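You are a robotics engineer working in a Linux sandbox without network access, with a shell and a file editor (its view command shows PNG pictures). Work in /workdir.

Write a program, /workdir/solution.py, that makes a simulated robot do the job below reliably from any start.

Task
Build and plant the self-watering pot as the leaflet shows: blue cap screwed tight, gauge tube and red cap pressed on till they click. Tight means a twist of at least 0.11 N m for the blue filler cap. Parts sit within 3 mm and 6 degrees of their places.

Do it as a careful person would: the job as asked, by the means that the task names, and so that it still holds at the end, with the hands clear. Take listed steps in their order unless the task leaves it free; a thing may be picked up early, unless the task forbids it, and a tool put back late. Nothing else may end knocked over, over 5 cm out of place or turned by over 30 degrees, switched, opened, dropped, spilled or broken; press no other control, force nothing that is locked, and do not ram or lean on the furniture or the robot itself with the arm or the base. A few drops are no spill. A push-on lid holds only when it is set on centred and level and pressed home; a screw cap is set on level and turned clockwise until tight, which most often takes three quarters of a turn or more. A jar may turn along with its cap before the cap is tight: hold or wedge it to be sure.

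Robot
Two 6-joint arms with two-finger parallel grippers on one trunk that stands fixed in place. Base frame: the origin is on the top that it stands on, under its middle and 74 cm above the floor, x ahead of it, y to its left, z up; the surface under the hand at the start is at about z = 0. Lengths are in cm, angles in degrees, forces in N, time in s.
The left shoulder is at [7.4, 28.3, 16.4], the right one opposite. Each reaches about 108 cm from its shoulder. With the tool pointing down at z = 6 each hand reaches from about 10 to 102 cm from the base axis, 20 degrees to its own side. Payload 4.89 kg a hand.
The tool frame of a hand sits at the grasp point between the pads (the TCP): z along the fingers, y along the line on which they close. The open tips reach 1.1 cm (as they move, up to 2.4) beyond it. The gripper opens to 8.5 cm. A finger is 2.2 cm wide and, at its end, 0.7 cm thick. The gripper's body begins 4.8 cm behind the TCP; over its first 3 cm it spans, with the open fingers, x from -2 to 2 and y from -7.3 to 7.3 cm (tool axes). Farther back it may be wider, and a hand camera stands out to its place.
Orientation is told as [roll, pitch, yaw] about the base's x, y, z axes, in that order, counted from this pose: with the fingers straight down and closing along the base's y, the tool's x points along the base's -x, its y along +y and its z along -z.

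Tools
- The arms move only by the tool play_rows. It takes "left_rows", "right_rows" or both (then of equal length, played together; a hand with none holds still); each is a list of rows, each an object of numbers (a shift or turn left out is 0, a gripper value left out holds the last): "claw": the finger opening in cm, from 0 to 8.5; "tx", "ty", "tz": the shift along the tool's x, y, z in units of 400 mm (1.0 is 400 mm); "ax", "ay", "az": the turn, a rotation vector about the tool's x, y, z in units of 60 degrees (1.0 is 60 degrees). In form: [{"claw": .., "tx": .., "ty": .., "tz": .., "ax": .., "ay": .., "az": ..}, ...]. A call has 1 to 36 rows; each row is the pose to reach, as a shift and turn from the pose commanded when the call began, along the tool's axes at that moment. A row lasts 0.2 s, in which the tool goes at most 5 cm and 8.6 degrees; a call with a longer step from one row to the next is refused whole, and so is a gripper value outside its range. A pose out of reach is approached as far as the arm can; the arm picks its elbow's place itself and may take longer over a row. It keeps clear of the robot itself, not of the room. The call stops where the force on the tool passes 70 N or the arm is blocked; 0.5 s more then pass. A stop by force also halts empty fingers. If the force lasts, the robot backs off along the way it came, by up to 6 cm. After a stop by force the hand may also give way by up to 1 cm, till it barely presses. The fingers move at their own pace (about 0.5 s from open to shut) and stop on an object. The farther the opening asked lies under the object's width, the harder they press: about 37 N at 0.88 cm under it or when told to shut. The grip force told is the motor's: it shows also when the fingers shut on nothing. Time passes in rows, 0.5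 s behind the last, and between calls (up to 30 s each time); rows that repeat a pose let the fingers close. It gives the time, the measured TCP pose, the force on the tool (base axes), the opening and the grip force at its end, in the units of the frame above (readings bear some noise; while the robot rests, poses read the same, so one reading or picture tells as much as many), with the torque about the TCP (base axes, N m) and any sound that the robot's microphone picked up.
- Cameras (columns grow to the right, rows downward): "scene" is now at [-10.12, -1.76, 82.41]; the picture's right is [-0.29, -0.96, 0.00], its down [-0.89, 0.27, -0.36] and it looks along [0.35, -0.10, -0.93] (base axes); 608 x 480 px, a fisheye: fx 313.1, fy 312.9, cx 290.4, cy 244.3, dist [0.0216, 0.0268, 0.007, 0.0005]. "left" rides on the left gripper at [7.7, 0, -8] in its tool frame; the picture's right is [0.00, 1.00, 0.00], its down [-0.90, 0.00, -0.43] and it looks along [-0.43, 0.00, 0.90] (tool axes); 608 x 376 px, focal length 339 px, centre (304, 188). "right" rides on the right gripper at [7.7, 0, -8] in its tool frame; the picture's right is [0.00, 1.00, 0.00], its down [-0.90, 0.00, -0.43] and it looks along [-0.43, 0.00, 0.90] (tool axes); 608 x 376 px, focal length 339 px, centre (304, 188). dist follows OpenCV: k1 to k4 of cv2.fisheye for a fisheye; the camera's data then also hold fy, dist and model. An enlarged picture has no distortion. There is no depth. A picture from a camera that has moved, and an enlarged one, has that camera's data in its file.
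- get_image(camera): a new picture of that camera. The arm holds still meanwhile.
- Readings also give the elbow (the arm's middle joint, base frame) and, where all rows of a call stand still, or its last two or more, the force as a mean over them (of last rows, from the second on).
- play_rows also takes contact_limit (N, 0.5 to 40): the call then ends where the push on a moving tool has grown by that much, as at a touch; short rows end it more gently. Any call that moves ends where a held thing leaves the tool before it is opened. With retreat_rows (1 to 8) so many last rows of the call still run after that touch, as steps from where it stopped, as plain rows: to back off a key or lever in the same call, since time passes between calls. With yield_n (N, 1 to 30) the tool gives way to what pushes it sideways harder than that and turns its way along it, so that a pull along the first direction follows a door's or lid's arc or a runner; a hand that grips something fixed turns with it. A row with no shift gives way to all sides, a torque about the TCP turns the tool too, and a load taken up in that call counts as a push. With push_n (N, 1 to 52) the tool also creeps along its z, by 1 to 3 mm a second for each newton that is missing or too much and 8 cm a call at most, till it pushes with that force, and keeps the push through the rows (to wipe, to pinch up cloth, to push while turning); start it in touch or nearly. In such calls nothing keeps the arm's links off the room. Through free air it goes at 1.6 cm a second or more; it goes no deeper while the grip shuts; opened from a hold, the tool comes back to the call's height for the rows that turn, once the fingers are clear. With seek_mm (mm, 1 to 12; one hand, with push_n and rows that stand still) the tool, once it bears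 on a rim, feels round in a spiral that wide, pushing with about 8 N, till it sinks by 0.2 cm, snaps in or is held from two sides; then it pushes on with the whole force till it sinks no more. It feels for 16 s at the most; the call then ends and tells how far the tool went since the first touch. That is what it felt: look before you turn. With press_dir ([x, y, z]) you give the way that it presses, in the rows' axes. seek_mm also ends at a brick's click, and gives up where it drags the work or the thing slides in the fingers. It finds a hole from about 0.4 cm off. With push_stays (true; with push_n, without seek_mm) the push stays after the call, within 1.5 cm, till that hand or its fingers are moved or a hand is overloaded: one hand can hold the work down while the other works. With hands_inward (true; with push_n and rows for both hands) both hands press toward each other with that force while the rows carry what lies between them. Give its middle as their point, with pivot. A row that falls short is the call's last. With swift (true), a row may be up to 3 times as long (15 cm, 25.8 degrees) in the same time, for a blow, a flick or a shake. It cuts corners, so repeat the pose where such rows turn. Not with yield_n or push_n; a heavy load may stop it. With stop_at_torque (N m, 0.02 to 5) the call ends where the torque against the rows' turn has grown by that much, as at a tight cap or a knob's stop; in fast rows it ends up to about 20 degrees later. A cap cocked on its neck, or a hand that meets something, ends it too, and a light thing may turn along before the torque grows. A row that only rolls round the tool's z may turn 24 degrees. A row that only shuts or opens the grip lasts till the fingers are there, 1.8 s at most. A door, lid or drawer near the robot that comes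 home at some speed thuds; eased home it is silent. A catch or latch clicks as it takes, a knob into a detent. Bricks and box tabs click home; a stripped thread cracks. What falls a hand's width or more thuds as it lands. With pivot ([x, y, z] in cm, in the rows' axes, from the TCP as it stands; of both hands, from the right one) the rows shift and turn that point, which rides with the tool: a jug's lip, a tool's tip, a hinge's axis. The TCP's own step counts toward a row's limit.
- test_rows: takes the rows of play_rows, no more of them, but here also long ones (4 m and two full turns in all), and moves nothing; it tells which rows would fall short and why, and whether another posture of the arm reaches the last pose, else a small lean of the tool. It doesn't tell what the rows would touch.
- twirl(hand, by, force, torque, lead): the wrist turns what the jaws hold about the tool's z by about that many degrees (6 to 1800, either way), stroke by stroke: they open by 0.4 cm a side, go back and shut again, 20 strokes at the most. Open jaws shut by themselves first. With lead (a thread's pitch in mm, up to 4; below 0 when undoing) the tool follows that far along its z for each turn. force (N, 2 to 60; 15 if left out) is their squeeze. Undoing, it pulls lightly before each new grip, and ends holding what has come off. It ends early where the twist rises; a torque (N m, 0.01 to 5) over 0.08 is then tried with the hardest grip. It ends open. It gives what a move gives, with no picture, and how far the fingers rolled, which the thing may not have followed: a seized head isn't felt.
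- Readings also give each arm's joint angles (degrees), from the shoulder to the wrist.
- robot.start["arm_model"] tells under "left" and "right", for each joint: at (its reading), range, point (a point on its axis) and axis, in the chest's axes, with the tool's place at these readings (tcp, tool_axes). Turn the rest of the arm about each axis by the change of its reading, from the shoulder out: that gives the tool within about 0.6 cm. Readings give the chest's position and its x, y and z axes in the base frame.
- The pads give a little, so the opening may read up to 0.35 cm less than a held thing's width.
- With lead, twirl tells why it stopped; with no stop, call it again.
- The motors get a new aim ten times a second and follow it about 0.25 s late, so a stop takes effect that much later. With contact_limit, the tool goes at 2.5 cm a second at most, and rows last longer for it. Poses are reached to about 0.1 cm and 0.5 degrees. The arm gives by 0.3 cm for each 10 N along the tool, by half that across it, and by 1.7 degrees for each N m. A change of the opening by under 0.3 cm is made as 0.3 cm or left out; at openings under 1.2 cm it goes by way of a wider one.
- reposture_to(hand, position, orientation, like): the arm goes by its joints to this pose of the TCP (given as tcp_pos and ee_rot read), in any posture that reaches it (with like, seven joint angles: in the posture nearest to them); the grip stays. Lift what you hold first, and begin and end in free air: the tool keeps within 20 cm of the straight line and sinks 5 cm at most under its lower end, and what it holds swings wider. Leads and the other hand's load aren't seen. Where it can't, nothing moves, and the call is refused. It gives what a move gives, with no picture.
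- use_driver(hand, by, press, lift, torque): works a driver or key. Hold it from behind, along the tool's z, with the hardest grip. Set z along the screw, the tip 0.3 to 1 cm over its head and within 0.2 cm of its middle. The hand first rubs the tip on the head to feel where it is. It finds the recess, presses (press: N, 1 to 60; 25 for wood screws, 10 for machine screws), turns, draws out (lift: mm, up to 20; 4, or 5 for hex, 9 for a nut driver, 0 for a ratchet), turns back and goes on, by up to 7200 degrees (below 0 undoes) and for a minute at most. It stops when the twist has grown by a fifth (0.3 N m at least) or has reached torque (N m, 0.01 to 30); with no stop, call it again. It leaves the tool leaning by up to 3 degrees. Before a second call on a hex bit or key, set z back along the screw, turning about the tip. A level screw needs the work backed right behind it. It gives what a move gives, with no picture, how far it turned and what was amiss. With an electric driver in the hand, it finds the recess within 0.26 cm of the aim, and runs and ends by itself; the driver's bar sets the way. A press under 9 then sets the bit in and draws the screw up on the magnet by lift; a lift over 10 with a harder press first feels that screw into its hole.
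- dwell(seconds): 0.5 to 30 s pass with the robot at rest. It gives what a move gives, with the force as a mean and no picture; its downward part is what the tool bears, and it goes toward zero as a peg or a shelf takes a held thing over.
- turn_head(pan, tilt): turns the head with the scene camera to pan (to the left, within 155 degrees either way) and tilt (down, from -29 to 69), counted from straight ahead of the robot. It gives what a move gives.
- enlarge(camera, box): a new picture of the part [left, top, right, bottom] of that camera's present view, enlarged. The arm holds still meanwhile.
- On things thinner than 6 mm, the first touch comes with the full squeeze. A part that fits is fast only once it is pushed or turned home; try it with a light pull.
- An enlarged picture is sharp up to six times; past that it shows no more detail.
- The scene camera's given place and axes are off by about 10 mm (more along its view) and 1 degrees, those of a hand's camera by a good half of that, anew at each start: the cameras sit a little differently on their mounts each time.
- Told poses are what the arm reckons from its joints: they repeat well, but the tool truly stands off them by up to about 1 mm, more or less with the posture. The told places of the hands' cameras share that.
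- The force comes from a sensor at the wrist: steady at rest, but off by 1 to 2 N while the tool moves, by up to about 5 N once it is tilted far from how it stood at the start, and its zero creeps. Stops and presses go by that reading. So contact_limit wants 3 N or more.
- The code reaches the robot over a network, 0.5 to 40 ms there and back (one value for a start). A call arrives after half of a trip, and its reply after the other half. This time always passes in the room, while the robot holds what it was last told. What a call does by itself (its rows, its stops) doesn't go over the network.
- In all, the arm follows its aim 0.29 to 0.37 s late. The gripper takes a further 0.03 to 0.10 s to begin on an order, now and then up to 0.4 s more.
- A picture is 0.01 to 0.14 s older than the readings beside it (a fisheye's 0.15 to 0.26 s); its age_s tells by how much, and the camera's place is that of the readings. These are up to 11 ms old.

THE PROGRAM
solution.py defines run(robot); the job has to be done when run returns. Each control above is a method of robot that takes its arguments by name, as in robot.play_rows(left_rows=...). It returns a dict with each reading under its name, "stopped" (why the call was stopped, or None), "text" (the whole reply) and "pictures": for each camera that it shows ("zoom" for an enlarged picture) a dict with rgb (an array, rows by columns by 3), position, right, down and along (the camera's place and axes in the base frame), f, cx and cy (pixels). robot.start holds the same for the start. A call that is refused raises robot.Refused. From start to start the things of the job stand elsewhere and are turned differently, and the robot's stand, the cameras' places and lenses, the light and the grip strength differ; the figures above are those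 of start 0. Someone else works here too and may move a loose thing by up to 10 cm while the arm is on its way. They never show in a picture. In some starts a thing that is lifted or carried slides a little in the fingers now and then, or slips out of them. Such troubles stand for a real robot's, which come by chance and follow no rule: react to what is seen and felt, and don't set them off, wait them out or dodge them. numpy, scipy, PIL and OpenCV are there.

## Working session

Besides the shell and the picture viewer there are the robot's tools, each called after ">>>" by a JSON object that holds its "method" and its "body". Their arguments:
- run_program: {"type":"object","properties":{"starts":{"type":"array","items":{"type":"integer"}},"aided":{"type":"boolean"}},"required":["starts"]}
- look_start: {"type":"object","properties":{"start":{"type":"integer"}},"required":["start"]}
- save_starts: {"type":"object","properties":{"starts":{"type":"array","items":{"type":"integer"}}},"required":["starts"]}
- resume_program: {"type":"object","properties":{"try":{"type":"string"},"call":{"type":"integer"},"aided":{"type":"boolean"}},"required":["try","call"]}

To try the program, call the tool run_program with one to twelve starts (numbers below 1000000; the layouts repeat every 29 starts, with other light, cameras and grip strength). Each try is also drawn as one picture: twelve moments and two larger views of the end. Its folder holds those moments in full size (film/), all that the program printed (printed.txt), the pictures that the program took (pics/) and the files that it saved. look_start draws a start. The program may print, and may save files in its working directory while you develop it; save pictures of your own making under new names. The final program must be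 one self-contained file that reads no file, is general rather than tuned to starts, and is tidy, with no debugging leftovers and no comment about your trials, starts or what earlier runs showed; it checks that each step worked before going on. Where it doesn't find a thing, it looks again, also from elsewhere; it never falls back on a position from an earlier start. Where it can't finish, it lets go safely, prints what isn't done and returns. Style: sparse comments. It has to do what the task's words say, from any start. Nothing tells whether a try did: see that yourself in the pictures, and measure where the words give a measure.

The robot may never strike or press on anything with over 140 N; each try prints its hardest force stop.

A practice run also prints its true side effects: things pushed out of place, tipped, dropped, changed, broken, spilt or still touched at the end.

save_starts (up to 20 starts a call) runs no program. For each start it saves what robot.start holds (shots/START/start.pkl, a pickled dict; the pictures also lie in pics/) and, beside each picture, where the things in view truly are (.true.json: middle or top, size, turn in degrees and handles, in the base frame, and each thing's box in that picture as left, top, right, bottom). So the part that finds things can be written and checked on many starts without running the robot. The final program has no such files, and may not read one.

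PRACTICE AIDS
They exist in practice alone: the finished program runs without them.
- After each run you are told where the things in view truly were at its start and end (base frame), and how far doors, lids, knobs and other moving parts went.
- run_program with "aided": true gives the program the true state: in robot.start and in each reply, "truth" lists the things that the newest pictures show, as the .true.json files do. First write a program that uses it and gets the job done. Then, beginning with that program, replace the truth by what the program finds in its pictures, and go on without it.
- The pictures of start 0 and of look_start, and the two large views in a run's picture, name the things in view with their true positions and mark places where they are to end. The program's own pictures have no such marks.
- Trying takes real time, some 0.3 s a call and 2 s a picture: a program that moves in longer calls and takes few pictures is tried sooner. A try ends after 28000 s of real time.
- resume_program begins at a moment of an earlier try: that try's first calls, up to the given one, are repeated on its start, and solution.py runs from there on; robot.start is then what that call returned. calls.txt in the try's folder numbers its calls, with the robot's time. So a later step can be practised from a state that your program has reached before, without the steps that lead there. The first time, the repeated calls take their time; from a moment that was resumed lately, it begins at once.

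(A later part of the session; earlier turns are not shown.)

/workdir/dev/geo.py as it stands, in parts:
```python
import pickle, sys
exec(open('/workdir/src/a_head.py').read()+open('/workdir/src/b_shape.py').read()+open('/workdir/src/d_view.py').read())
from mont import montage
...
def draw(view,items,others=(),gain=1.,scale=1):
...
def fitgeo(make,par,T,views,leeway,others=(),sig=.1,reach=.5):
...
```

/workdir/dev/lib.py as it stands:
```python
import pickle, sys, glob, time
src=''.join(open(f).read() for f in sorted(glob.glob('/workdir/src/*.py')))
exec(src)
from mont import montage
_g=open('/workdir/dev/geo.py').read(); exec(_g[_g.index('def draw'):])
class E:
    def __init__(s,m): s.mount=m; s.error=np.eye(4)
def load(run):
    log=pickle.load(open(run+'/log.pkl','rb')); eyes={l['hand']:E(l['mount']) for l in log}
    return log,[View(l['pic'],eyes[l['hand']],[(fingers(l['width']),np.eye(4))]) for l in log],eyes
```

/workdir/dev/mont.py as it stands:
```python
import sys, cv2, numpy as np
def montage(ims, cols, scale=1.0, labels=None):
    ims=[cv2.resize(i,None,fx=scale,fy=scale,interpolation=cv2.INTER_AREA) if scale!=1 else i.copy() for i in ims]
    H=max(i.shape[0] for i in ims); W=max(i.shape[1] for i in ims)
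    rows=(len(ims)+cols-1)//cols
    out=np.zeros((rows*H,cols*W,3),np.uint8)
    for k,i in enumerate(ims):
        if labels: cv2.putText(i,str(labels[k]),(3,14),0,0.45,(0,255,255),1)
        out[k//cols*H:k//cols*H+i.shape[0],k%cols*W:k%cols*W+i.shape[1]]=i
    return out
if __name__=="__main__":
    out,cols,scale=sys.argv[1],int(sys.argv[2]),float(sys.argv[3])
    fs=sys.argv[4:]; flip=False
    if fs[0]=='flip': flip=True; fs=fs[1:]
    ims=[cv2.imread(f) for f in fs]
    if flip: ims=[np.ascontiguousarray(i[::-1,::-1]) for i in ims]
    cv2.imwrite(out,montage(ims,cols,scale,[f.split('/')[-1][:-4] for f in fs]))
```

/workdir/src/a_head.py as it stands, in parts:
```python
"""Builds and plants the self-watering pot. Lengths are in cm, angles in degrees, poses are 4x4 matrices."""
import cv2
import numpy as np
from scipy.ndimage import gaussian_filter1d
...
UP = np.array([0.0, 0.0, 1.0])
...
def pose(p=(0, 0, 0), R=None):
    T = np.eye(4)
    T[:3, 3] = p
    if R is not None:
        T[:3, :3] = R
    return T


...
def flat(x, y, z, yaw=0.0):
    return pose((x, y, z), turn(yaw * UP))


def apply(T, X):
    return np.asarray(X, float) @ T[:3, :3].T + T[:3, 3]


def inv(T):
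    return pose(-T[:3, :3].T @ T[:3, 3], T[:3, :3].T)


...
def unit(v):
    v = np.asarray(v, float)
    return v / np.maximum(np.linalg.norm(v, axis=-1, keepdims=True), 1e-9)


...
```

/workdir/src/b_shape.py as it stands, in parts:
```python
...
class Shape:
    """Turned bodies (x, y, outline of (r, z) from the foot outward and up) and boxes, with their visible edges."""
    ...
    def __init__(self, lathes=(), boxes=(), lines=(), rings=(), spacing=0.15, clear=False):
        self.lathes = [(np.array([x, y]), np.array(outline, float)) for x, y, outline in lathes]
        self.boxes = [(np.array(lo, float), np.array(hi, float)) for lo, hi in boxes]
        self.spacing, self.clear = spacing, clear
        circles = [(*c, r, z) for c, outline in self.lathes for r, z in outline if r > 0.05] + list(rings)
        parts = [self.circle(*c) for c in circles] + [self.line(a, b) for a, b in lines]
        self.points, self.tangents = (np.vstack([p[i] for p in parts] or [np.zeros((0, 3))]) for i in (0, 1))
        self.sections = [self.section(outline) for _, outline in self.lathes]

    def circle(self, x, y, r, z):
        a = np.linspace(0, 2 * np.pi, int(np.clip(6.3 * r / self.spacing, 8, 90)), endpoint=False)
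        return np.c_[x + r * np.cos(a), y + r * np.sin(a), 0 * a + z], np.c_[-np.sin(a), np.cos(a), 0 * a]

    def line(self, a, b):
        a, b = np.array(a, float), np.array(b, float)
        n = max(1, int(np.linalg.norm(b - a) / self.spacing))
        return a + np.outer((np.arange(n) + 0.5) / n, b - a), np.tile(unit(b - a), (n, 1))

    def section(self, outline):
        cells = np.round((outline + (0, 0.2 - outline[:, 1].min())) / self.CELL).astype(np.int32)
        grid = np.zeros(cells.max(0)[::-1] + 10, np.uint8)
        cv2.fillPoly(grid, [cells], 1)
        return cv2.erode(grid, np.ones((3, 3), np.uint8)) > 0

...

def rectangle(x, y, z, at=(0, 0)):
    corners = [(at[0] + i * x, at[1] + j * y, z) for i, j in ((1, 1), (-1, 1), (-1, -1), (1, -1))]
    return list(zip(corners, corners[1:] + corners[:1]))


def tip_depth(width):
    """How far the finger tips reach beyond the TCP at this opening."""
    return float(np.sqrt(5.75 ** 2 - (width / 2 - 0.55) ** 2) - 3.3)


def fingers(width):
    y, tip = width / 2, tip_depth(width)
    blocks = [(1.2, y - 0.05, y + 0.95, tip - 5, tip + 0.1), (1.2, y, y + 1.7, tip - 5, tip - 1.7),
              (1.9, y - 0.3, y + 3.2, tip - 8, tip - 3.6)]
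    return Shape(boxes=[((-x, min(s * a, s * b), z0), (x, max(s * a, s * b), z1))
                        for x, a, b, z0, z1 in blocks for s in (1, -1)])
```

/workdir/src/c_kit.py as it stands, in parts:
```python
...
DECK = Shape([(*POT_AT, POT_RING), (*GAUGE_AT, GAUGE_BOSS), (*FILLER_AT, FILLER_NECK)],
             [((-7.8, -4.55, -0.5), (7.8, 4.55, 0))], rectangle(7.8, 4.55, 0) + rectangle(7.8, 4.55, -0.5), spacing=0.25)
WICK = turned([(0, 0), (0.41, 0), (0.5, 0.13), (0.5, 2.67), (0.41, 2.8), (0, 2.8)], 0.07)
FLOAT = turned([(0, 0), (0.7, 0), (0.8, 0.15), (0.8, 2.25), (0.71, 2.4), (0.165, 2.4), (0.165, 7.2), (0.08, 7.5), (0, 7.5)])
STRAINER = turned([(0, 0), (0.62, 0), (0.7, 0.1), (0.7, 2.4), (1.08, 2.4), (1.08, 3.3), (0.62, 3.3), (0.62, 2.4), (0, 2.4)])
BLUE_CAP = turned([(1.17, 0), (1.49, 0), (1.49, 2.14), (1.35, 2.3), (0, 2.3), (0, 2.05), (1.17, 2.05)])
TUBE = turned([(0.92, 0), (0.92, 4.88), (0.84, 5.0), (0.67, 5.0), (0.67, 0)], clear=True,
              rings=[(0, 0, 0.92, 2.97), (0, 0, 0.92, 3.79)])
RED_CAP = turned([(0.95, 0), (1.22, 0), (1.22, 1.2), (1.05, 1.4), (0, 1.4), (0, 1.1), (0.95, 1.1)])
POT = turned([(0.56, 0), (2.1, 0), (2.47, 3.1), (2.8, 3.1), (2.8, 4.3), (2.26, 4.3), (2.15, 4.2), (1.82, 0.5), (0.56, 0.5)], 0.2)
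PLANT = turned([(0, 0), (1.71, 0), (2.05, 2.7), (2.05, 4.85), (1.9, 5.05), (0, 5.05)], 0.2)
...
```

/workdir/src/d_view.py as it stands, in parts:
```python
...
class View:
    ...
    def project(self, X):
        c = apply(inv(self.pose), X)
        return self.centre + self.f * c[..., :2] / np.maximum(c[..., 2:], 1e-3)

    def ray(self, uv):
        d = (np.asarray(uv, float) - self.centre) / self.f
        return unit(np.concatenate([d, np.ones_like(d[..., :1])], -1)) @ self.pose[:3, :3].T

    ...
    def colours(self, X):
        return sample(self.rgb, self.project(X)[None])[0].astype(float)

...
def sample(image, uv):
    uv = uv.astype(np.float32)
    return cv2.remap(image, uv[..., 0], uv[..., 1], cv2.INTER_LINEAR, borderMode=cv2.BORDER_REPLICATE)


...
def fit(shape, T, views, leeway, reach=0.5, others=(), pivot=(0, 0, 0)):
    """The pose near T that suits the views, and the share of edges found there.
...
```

View /tmp/m.png

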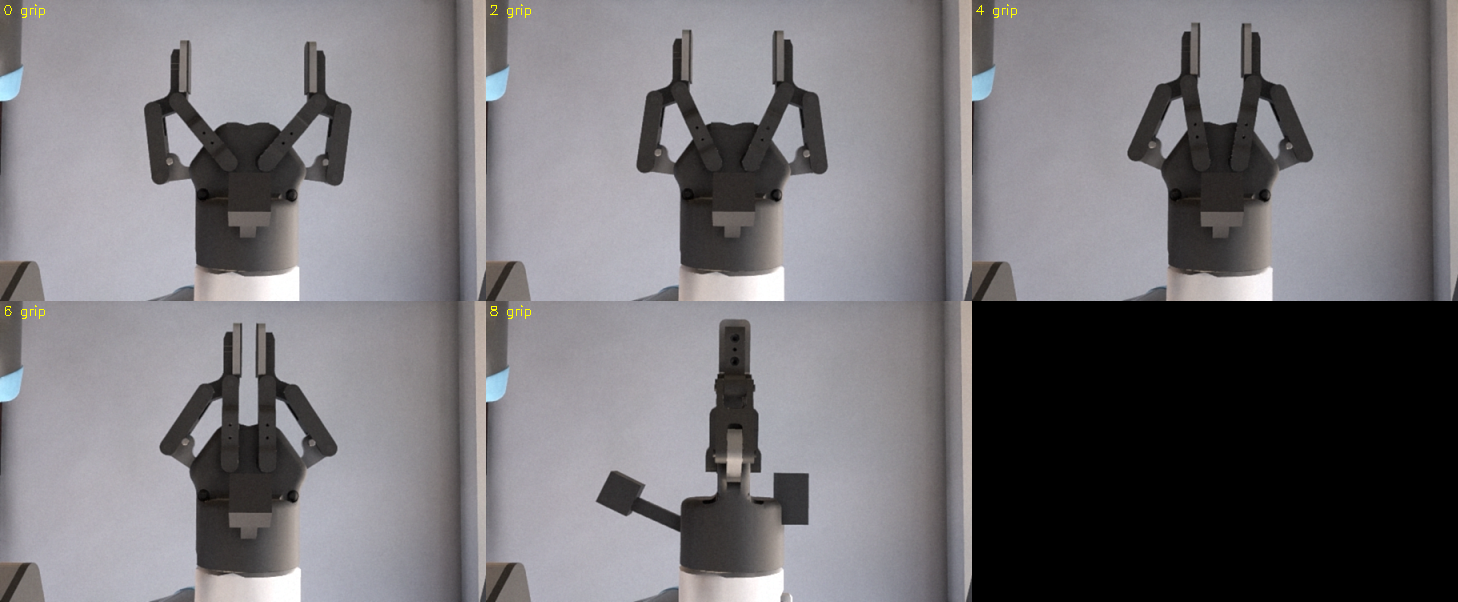

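View /tmp/m2.png

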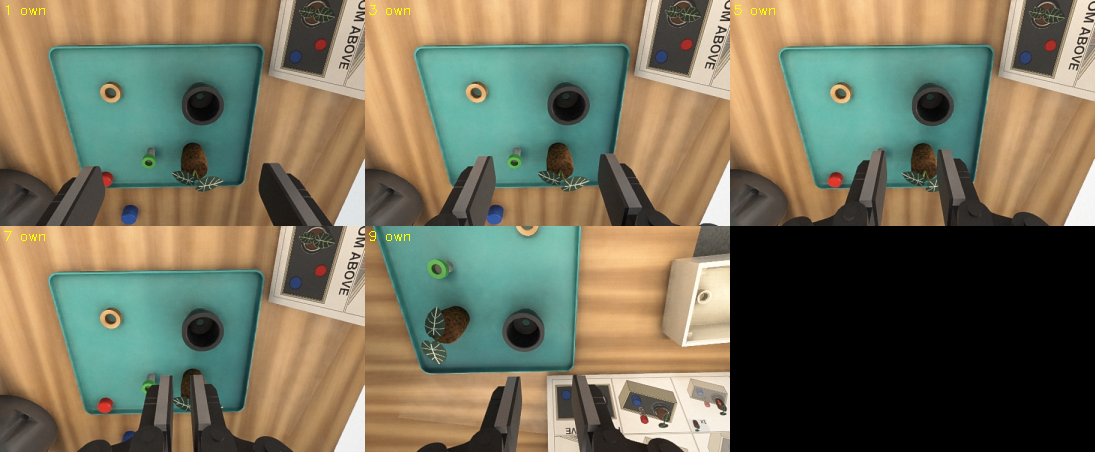

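```bash
cd /workdir/dev; cat > t_grip.py <<'E'
from lib import *
log,V,eyes=load('../runs/008_start8')
err=pickle.load(open('../runs/007_start8/err.pkl','rb')); eyes['left'].error=err['left']; eyes['right'].error=err['right']
ims=[]
for l,v in zip(log,V):
    if l['tag']!='grip': continue
    T=l['other']; S=20
    a=np.arange(-11,11,1/S); z=np.arange(3.5,-19,-1/S)
    A,Z=np.meshgrid(a,z)
    last=len(ims)==4
    P=np.dstack([A,0*A,Z]) if last else np.dstack([0*A,A,Z])
    im=np.ascontiguousarray(sample(v.rgb,v.project(apply(T,P)))[...,::-1])
    for k in range(-10,11,2):
        cv2.line(im,(int((k+11)*S),0),(int((k+11)*S),im.shape[0]),(0,200,255) if k else (0,0,255),1); cv2.putText(im,str(k),(int((k+11)*S)+2,im.shape[0]-4),0,.35,(0,0,255))
    for k in range(2,-19,-2):
        cv2.line(im,(0,int((3.5-k)*S)),(im.shape[1],int((3.5-k)*S)),(0,200,255) if k else (0,0,255),1); cv2.putText(im,str(k),(2,int((3.5-k)*S)-2),0,.35,(0,0,255))
    ims.append(im); print(l['ow'],tip_depth(l['ow']))
cv2.imwrite('/tmp/m.png',montage(ims,3))
E
python3 t_grip.py
```

```text
8.51 1.097212185009952
6.0 1.901922721455981
2.99 2.3718140836949164
0.99 2.4497369505047795
2.99 2.3718140836949164
```

View /tmp/m.png

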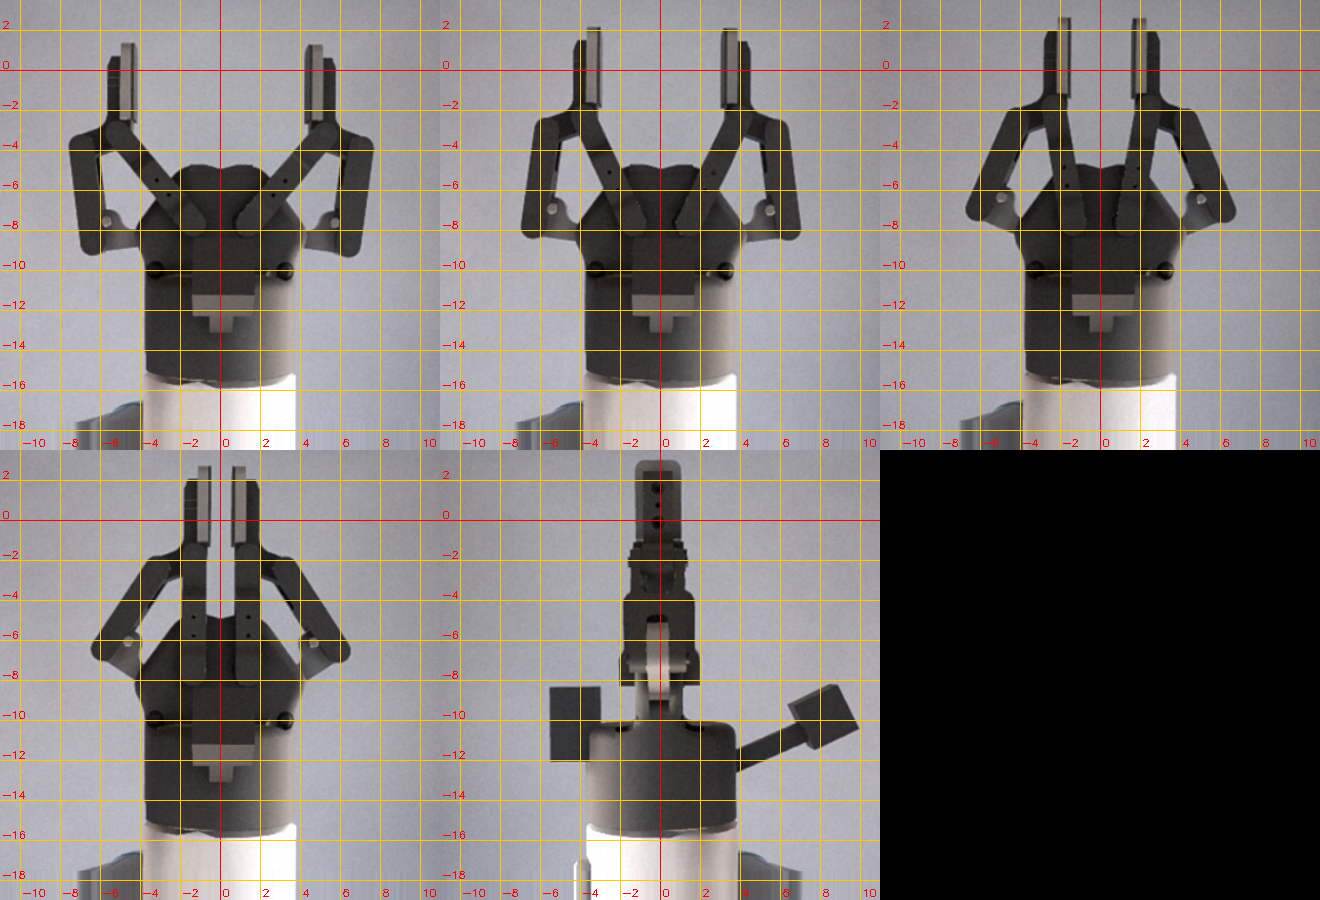

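```bash
cd /workdir/dev; cat > t_s.py <<'E'
from lib import *
ims=[];lab=[]
for s in (1,10,21,26):
    log,V,eyes=load(f'../runs/007_start{s}')
    if s==1: print([(l['tag'],l['hand']) for l in log])
    for l,v in zip(log,V):
        if l['tag']=='side': ims.append(np.ascontiguousarray(v.rgb[...,::-1])); lab.append(f"{s} {l['hand']}")
cv2.imwrite('/tmp/m.png',montage(ims,2,1,lab))
t=pickle.load(open('../runs/007_start1/truth.pkl','rb'))
for k,v in t.items(): print(v)
E
python3 t_s.py
```

```text
[('side', 'left'), ('side', 'right'), ('mid', 'left'), ('cal', 'left'), ('calz', 'left'), ('cal', 'left'), ('calz', 'left'), ('cal', 'left'), ('calz', 'left'), ('yellow float', 'left'), ('clear gauge tube', 'left'), ('wick', 'left'), ('grey deck', 'left'), ('mid', 'right'), ('cal', 'right'), ('calz', 'right'), ('cal', 'right'), ('calz', 'right'), ('cal', 'right'), ('calz', 'right'), ('green strainer', 'right'), ('blue filler cap', 'right'), ('red gauge cap', 'right'), ('black inner pot', 'right'), ('baby alocasia', 'right')]
{'name': 'pot tank', 'centre': [29.4, -0.5, 2.8], 'size': [17.0, 10.5, 5.6], 'yaw': -120.0, 'tilt': 0, 'foot_top_z': [0.0, 5.6]}
{'name': 'yellow float', 'centre': [23.0, 32.0, 4.2], 'size': [1.6, 1.6, 7.5], 'yaw': -90.0, 'tilt': 0, 'foot_top_z': [0.4, 7.9]}
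{'name': 'grey deck', 'centre': [34.9, 24.9, 2.1], 'size': [15.6, 9.1, 1.7], 'yaw': 40.0, 'tilt': 2, 'foot_top_z': [1.0, 3.2]}
{'name': 'green strainer', 'centre': [28.5, -39.4, 1.7], 'size': [2.2, 2.2, 3.3], 'yaw': -143.0, 'tilt': 0, 'foot_top_z': [0.0, 3.3]}
{'name': 'black inner pot', 'centre': [36.0, -21.0, 2.6], 'size': [5.6, 5.6, 4.3], 'yaw': -90.0, 'tilt': 0, 'foot_top_z': [0.4, 4.7]}
{'name': 'baby alocasia', 'centre': [35.3, -31.0, 4.5], 'size': [4.1, 7.5, 8.2], 'yaw': -90.0, 'tilt': 0, 'foot_top_z': [0.4, 8.6]}
{'name': 'clear gauge tube', 'centre': [23.0, 25.5, 2.9], 'size': [1.8, 1.8, 5.0], 'yaw': -90.0, 'tilt': 0, 'foot_top_z': [0.4, 5.4]}
{'name': 'red gauge cap', 'centre': [29.9, -22.9, 1.1], 'size': [2.4, 2.4, 1.4], 'yaw': 128.0, 'tilt': 0, 'foot_top_z': [0.4, 1.8]}
{'name': 'self-watering pot leaflet', 'centre': [55.5, 3.0, 13.3], 'size': [42.0, 19.3, 26.5], 'yaw': -90.0, 'tilt': 0, 'foot_top_z': [0.0, 26.5]}
{'name': 'tube plug', 'centre': [49.3, -57.0, 0.7], 'size': [1.4, 1.4, 3.8], 'yaw': 90.0, 'tilt': 90, 'foot_top_z': [0.0, 1.4]}
{'name': 'teal planter tray', 'centre': [30.0, -26.0, 0.8], 'size': [25.0, 29.0, 1.6], 'yaw': -90.0, 'tilt': 0, 'foot_top_z': [0.0, 1.6]}
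{'name': 'blue planter tray', 'centre': [30.0, 32.0, 0.8], 'size': [25.0, 29.0, 1.6], 'yaw': -90.0, 'tilt': 0, 'foot_top_z': [0.0, 1.6]}
{'name': 'clay wick', 'centre': [23.0, 38.0, 1.8], 'size': [1.0, 1.0, 2.8], 'yaw': -90.0, 'tilt': 0, 'foot_top_z': [0.4, 3.2]}
{'name': 'blue filler cap', 'centre': [20.2, -42.9, 1.2], 'size': [3.0, 3.0, 2.3], 'yaw': -124.0, 'tilt': 0, 'foot_top_z': [0.0, 2.3]}
```

View /tmp/m.png

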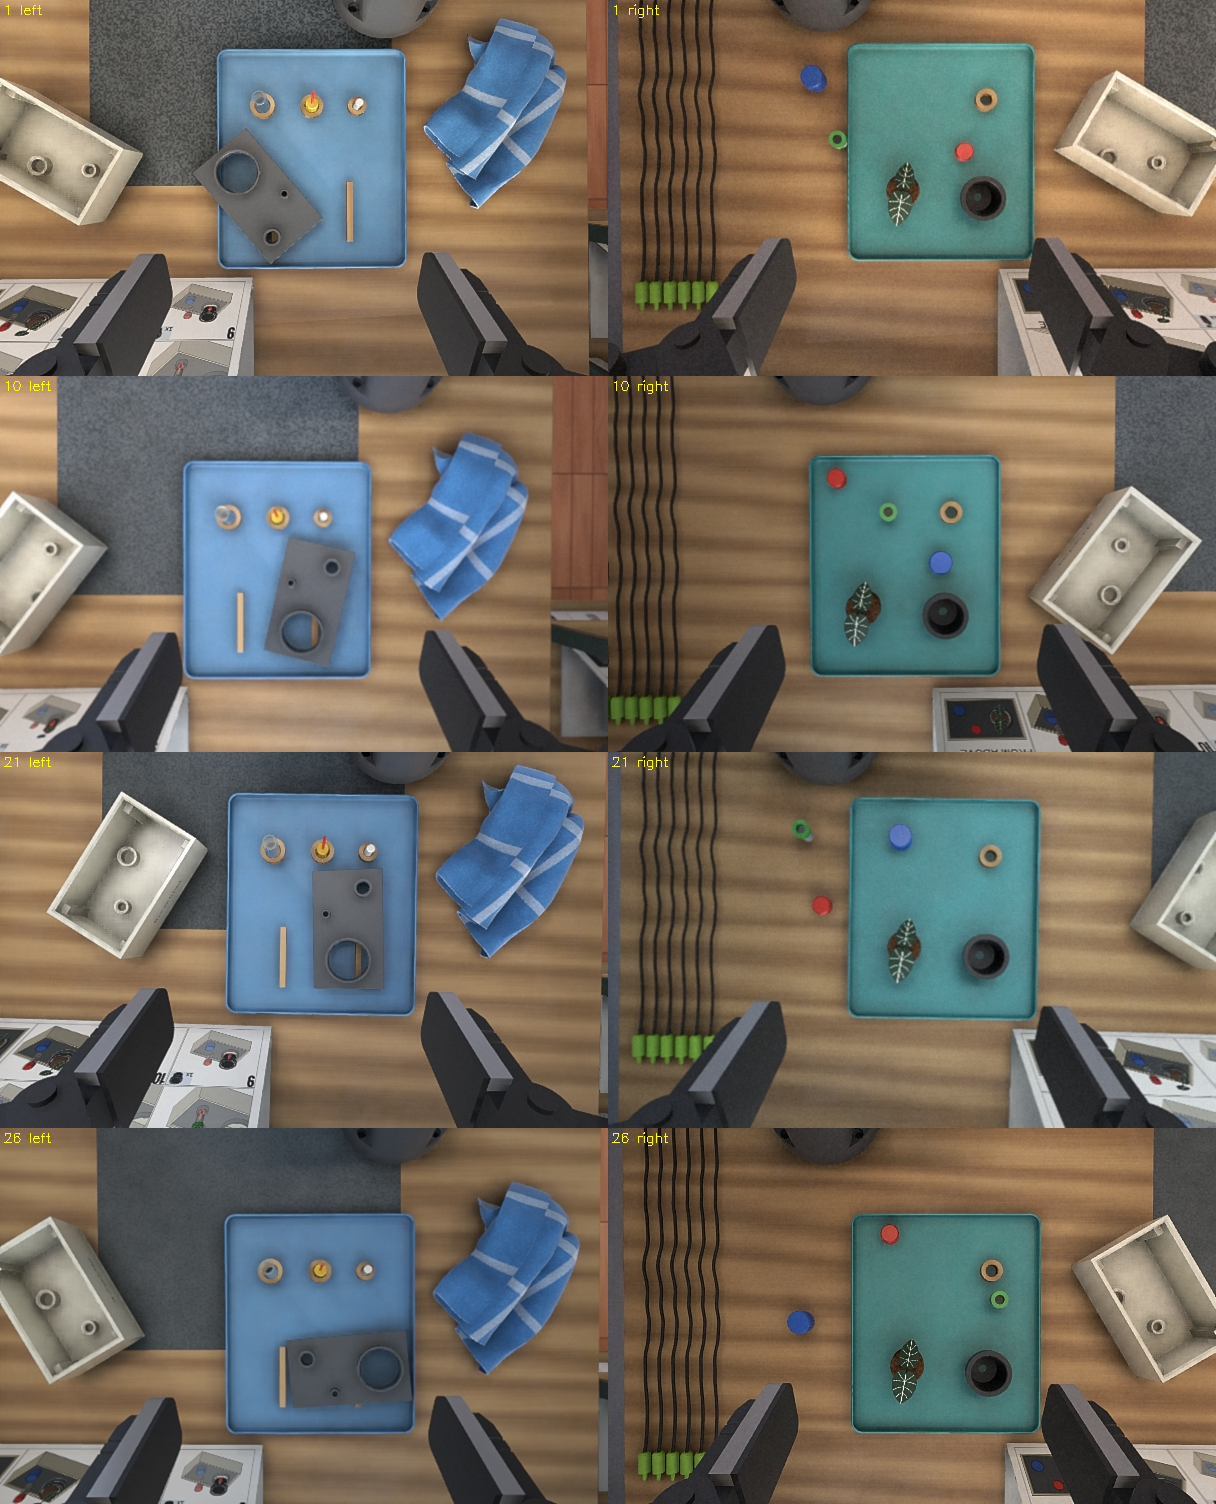

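```bash
cd /workdir; python3 - <<'E'
s=open('src/b_shape.py').read()
s=s.replace('''        self.sections = [self.section(outline) for _, outline in self.lathes]
''','''        self.sections = [self.section(outline) for _, outline in self.lathes]

    @cached_property
    def cloud(self):
        """Points all over the surface."""
        parts = [self.points]
        for centre, outline in self.lathes:
            for a, b in zip(outline, np.roll(outline, -1, 0)):
                parts += [self.circle(*centre, r, z)[0] for r, z in between(a, b, 0.2) if r > 0.05]
        for lo, hi in self.boxes:
            grid = np.stack(np.meshgrid(*(between(a, b, 0.25) for a, b in zip(lo, hi))), -1).reshape(-1, 3)
            parts.append(grid[((grid == lo) | (grid == hi)).any(1)])
        return np.vstack(parts)
''')
s=s.replace('''def rectangle(''','''def between(a, b, step):
    return np.linspace(a, b, int(np.linalg.norm(np.subtract(b, a)) / step) + 2)


def rectangle(''')
i=s.index('def fingers(')
s=s[:i]+'''def hand_boxes(width):
    """The half of the hand at positive y, from the pad to the wrist, as corners in the tool's axes."""
    y, tip = width / 2, tip_depth(width)
    return np.array([((-1.1, y, tip - 3.8), (1.1, y + 0.75, tip)),
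                     ((-0.8, y + 0.7, tip - 4.2), (0.8, y + 1.35, tip - 0.65)),
                     ((-1.5, y + 0.2, tip - 5), (1.5, y + 1.7, tip - 3.7)),
                     ((-1.9, 0.7 * y, -9.5), (1.9, y + 3.4, tip - 4.2)),
                     ((-1.9, y, -9.5), (1.9, min(7.5, y + 4.7), tip - 5.2)),
                     ((-1.9, 0, -10), (1.9, 7.5, -4.8)),
                     ((-5.6, 0, -16), (3.9, 3.9, -8.2)),
                     ((3.8, 0, -12.6), (10, 1.5, -8)),
                     ((-8, 0, -30), (8, 8, -16))])


def fingers(width):
    boxes = hand_boxes(width)[:5] + np.array([[-0.08], [0.08]])
    return Shape(boxes=[*boxes, *np.sort(boxes * (1, -1, 1), axis=1)])
'''
open('src/b_shape.py','w').write(s)
s=open('src/a_head.py').read()
s=s.replace('import cv2\n','from functools import cached_property\n\nimport cv2\n')
open('src/a_head.py','w').write(s)
E
cd dev; cat > t_c.py <<'E'
from lib import *
P={'clay wick':(WICK,2.7,2.9),'yellow float':(FLOAT,2.2,2.45),'green strainer':(STRAINER,3.2,3.4),'blue filler cap':(BLUE_CAP,2.1,2.4),'red gauge cap':(RED_CAP,1.2,1.5),'black inner pot':(POT,4.2,4.4),'baby alocasia':(PLANT,4.8,5.1),'clear gauge tube':(TUBE,4.8,5.1),'grey deck':(DECK,-.1,.1)}
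out={k:[] for k in P}; ims=[]
for s in (1,3,8,10,21,22,24,26):
    run=f'../runs/007_start{s}'; log,V,eyes=load(run); truth=pickle.load(open(run+'/truth.pkl','rb')); err=pickle.load(open(run+'/err.pkl','rb'))
    for h in eyes: eyes[h].error=err[h]
    for l,v in zip(log,V):
        n={'wick':'clay wick'}.get(l['tag'],l['tag'])
        if n in P and n in truth:
            sh,z0,z1=P[n]; t=truth[n]
            T=flat(*t['centre'][:2],t['foot_top_z'][0] if n!='grey deck' else t['centre'][2]-.35,t['yaw'])
            T,q=fit(sh,T,[v],(.3,.3,.02,0,0,0) if n!='grey deck' else (.3,.3,.3,4,4,2),.8)
            X=sh.cloud; X=X[(X[:,2]>z0)&(X[:,2]<z1)]
            c=np.median(v.colours(apply(T,X)),0); lg=np.log(c+12)
            out[n].append(np.r_[c,lg[0]-lg[1],lg[2]-lg[1],lg.mean(),q,T[:2,3]-t['centre'][:2]])
            if s in (1,22): ims.append(np.ascontiguousarray(v.rgb[...,::-1]))
np.set_printoptions(precision=2,suppress=True,linewidth=150)
for k,v in out.items(): v=np.array(v); print(k,len(v)); print('  min',v.min(0)); print('  max',v.max(0))
cv2.imwrite('/tmp/m.png',montage(ims,5,.45))
E
python3 t_c.py
```

```text
clay wick 8
  min [198.5  193.   191.    -0.02  -0.05   5.33   0.61  -0.14  -0.23]
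  max [254.   254.   254.     0.06   0.01   5.58   0.85   0.11   0.32]
yellow float 8
  min [159.   129.5   50.     0.16  -0.83   4.74   0.66  -0.12  -0.23]
  max [243.   196.    83.     0.24  -0.76   5.13   0.83   0.08   0.3 ]
green strainer 8
  min [ 68.   121.    70.    -0.51  -0.53   4.56   0.82  -0.18  -0.13]
  max [115.   177.   114.    -0.3   -0.4    4.96   0.94   0.04   0.2 ]
blue filler cap 8
  min [ 46.    74.   131.    -0.44   0.41   4.5    0.69  -0.05  -0.12]
  max [ 89.   120.   191.    -0.27   0.53   4.93   0.84   0.04   0.21]
red gauge cap 8
  min [177.    54.    48.     0.72  -0.14   4.51   0.85  -0.16  -0.15]
  max [236.   106.    94.     1.05  -0.06   4.98   0.95   0.02   0.05]
black inner pot 8
  min [63.   66.   64.   -0.08 -0.06  4.35  0.82 -0.06 -0.12]
  max [85.   81.   80.    0.04  0.04  4.53  0.9   0.18  0.08]
baby alocasia 8
  min [44.   51.   42.   -0.12 -0.25  4.05  0.34 -0.36 -0.11]
  max [82.   82.   63.    0.04 -0.14  4.47  0.5  -0.28  0.06]
clear gauge tube 8
  min [113.   120.   125.    -0.1   -0.09   4.89   0.45  -0.09  -0.23]
  max [175.   166.   164.     0.06   0.08   5.17   0.6    0.06   0.32]
grey deck 8
  min [71.   74.   79.   -0.08  0.    4.46  0.75 -0.07 -0.17]
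  max [113.   113.   114.     0.02   0.08   4.83   0.83   0.12   0.26]
```

View /tmp/m.png

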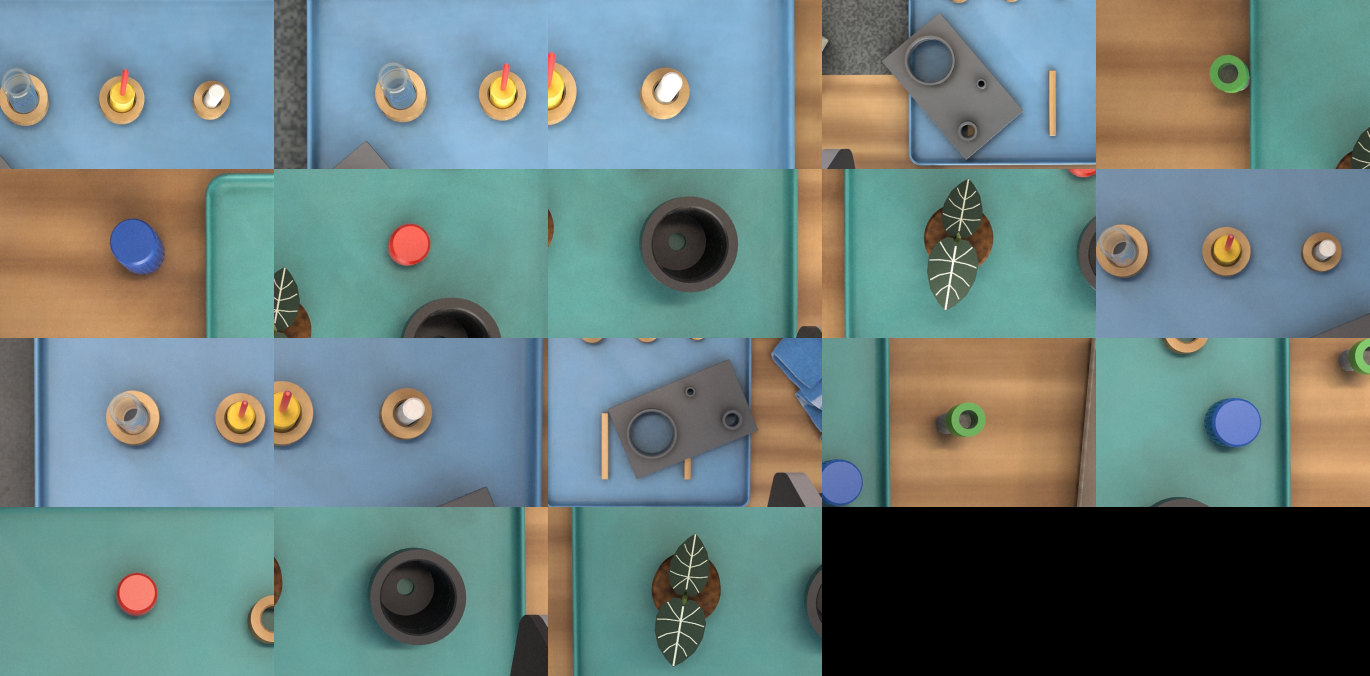

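```bash
cd /workdir/dev; cat > t_p.py <<'E'
import pickle,sys
src=open('geo.py').read(); exec(src); exec(open('/workdir/src/c_kit.py').read())
log,V,eyes=load('../runs/005_start0')
print([(i,l['tag'],l['hand'][0]) for i,l in enumerate(log)])
E
python3 t_p.py; python3 - <<'E'
import json,glob
for f in glob.glob('/workdir/shots/0/pics/*right.true.json'):
    d=json.load(open(f)); 
    for o in (d if isinstance(d,list) else d.get('things',d)):
        if 'aloc' in str(o): print(o)
E
```

```text
[(0, 'cal', 'l'), (1, 'deck', 'l'), (2, 'tube', 'l'), (3, 'float', 'l'), (4, 'wick', 'l'), (5, 'cal', 'l'), (6, 'deck', 'l'), (7, 'tube', 'l'), (8, 'float', 'l'), (9, 'wick', 'l'), (10, 'cal', 'l'), (11, 'deck', 'l'), (12, 'tube', 'l'), (13, 'float', 'l'), (14, 'wick', 'l'), (15, 'cal', 'l'), (16, 'deck', 'l'), (17, 'tube', 'l'), (18, 'float', 'l'), (19, 'wick', 'l'), (20, 'cal', 'l'), (21, 'deck', 'l'), (22, 'tube', 'l'), (23, 'float', 'l'), (24, 'wick', 'l'), (25, 'cal', 'l'), (26, 'deck', 'l'), (27, 'tube', 'l'), (28, 'float', 'l'), (29, 'wick', 'l'), (30, 'cal', 'l'), (31, 'tank', 'l'), (32, 'cal', 'l'), (33, 'tank', 'l'), (34, 'cal', 'l'), (35, 'tank', 'l'), (36, 'cal', 'l'), (37, 'tank', 'l'), (38, 'cal', 'r'), (39, 'pot', 'r'), (40, 'plant', 'r'), (41, 'strainer', 'r'), (42, 'red', 'r'), (43, 'cal', 'r'), (44, 'pot', 'r'), (45, 'plant', 'r'), (46, 'strainer', 'r'), (47, 'red', 'r'), (48, 'cal', 'r'), (49, 'pot', 'r'), (50, 'plant', 'r'), (51, 'strainer', 'r'), (52, 'red', 'r'), (53, 'cal', 'r'), (54, 'pot', 'r'), (55, 'plant', 'r'), (56, 'strainer', 'r'), (57, 'red', 'r'), (58, 'cal', 'r'), (59, 'pot', 'r'), (60, 'plant', 'r'), (61, 'strainer', 'r'), (62, 'red', 'r'), (63, 'cal', 'r'), (64, 'pot', 'r'), (65, 'plant', 'r'), (66, 'strainer', 'r'), (67, 'red', 'r'), (68, 'cal',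 'r'), (69, 'blue', 'r'), (70, 'cal', 'r'), (71, 'blue', 'r'), (72, 'cal', 'r'), (73, 'blue', 'r')]
{'name': 'baby alocasia', 'centre': [39.5, -31.8, 4.5], 'size': [4.1, 7.5, 8.2], 'yaw': -92.0, 'tilt': 0, 'foot_top_z': [0.4, 8.6]}
```

```bash
cd /workdir/dev; cat > t_p.py <<'E'
import pickle,sys
src=open('geo.py').read(); exec(src); exec(open('/workdir/src/c_kit.py').read())
log,V,eyes=load('../runs/005_start0')
vs=[v for l,v in zip(log,V) if l['tag']=='plant']
T,q=fit(PLANT,flat(39.13,-31.8,.4,-92),vs,(.2,.2,.01,0,0,0),.5); print(T[:3,3],q)
S=50; ims=[]
a=np.arange(-3,3,1/S); b=np.arange(4.8,-4.8,-1/S); A,B=np.meshgrid(a,b)
im=np.ascontiguousarray(sample(vs[0].rgb,vs[0].project(apply(T,np.dstack([A,B,0*A+7]))))[...,::-1])
print([apply(inv(T),v.pose[:3,3]).round(1) for v in vs])
cv2.imwrite('/tmp/m.png',montage([draw(v,[(PLANT,T)],gain=1.4) for v in vs],3,.8))
E
python3 t_p.py
```

```text
[ 39.12472208 -31.87328929   0.41362861] 0.5966646566158881
[array([ -5.7, -20.9,  32.1]), array([ -5.4, -31. ,  18.5]), array([ -5. , -30.7,  18.7]), array([ -5. , -30.7,  18.7]), array([-4.6, -6.5, 35.2]), array([-27.3, -11.3,  22.3])]
```

View /tmp/m.png

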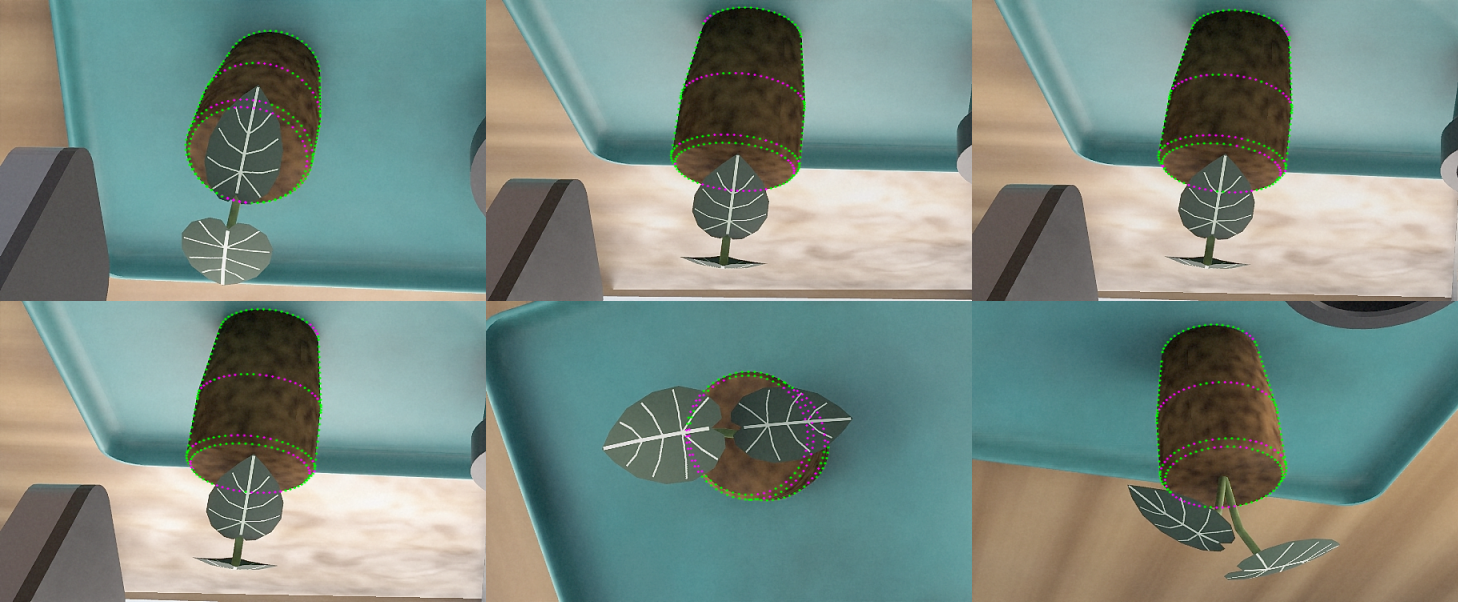

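```bash
cd /workdir/dev; cat > t_p.py <<'E'
import pickle,sys
src=open('geo.py').read(); exec(src); exec(open('/workdir/src/c_kit.py').read())
log,V,eyes=load('../runs/005_start0')
vs=[v for l,v in zip(log,V) if l['tag']=='plant']
T,q=fit(PLANT,flat(39.13,-31.8,.4,-92),vs,(.2,.2,.01,0,0,0),.5)
def tri(obs):
    A=np.zeros((3,3));b=np.zeros(3)
    for k,(u,v) in obs:
        uv=np.array([u-(k%3)*486.4,v-(k//3)*301])/.8
        d=vs[k].ray(uv); P=np.eye(3)-np.outer(d,d); A+=P; b+=P@vs[k].pose[:3,3]
    return apply(inv(T),np.linalg.solve(A,b))
t1=tri([(0,(257,87)),(1,(738,155)),(4,(851,419)),(5,(1129,485))]); b1=tri([(0,(237,200)),(1,(727,238)),(4,(734,430)),(5,(1227,546))])
t2=tri([(0,(223,284)),(4,(604,448)),(5,(1339,544))]); b2=tri([(0,(228,222)),(4,(722,427)),(5,(1226,573))])
print(t1,b1,t2,b2)
def leaf(base,tip,half,fold,sh):
    base,tip=np.array(base),np.array(tip); side=unit(np.cross(tip-base,UP)); up=unit(np.cross(side,tip-base))
    L=[(base+.1*(tip-base),tip)]
    for s in (1,-1):
        rim=[base+t*(tip-base)+w*half*(s*side+fold*up) for t,w in zip((0,.1,.3,.5,.75,1),(.3,*sh,0))]
        L+=list(zip(rim,rim[1:]))
    return L
def make(ax,ay,az,bx,by,bz,h1,cx,cy,cz,dx,dy,dz,h2,fold,s1,s3,s4):
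    sh=(s1,1,s3,s4)
    return Shape([(0,0,[(0, 0), (1.71, 0), (2.05, 2.7), (2.05, 4.85), (1.9, 5.05), (0, 5.05)])],lines=leaf((ax,ay,az),(bx,by,bz),h1,fold,sh)+leaf((cx,cy,cz),(dx,dy,dz),h2,fold,sh),spacing=.2)
par=dict(zip('ax ay az bx by bz h1 cx cy cz dx dy dz h2 fold s1 s3 s4'.split(),[*b1,*t1,1.15,*b2,*t2,1.45,-.1,.7,.95,.62]))
for i in range(3):
    x=np.array(list(par.values())); 
    import io,contextlib
    f=io.StringIO()
    with contextlib.redirect_stdout(f): sh,T2=fitgeo(make,par,T,vs,(.01,.01,.01,0,0,0),reach=.1)
    par=eval(f.getvalue().split('}')[0]+'}')
print(f.getvalue())
cv2.imwrite('/tmp/m.png',montage([draw(v,[(sh,T2)],gain=1.4) for v in (vs[0],vs[4],vs[5])],3,.8))
E
python3 t_p.py
```

```text
[-0.62537974 -3.40863938  6.14308426] [-0.0897813  -0.18392433  7.47298659] [0.69487415 4.0264361  6.53972065] [-0.03526201 -0.1717463   8.38179179]
{'ax': -0.015, 'ay': -0.047, 'az': 7.413, 'bx': -0.628, 'by': -3.516, 'bz': 6.138, 'h1': 1.123, 'cx': -0.028, 'cy': -0.097, 'cz': 8.172, 'dx': 0.7, 'dy': 4.137, 'dz': 6.591, 'h2': 1.398, 'fold': 0.014, 's1': 0.771, 's3': 0.984, 's4': 0.712} [ 39.117 -31.87    0.424] yaw -92.0 tilt 0.0 q 0.66
```

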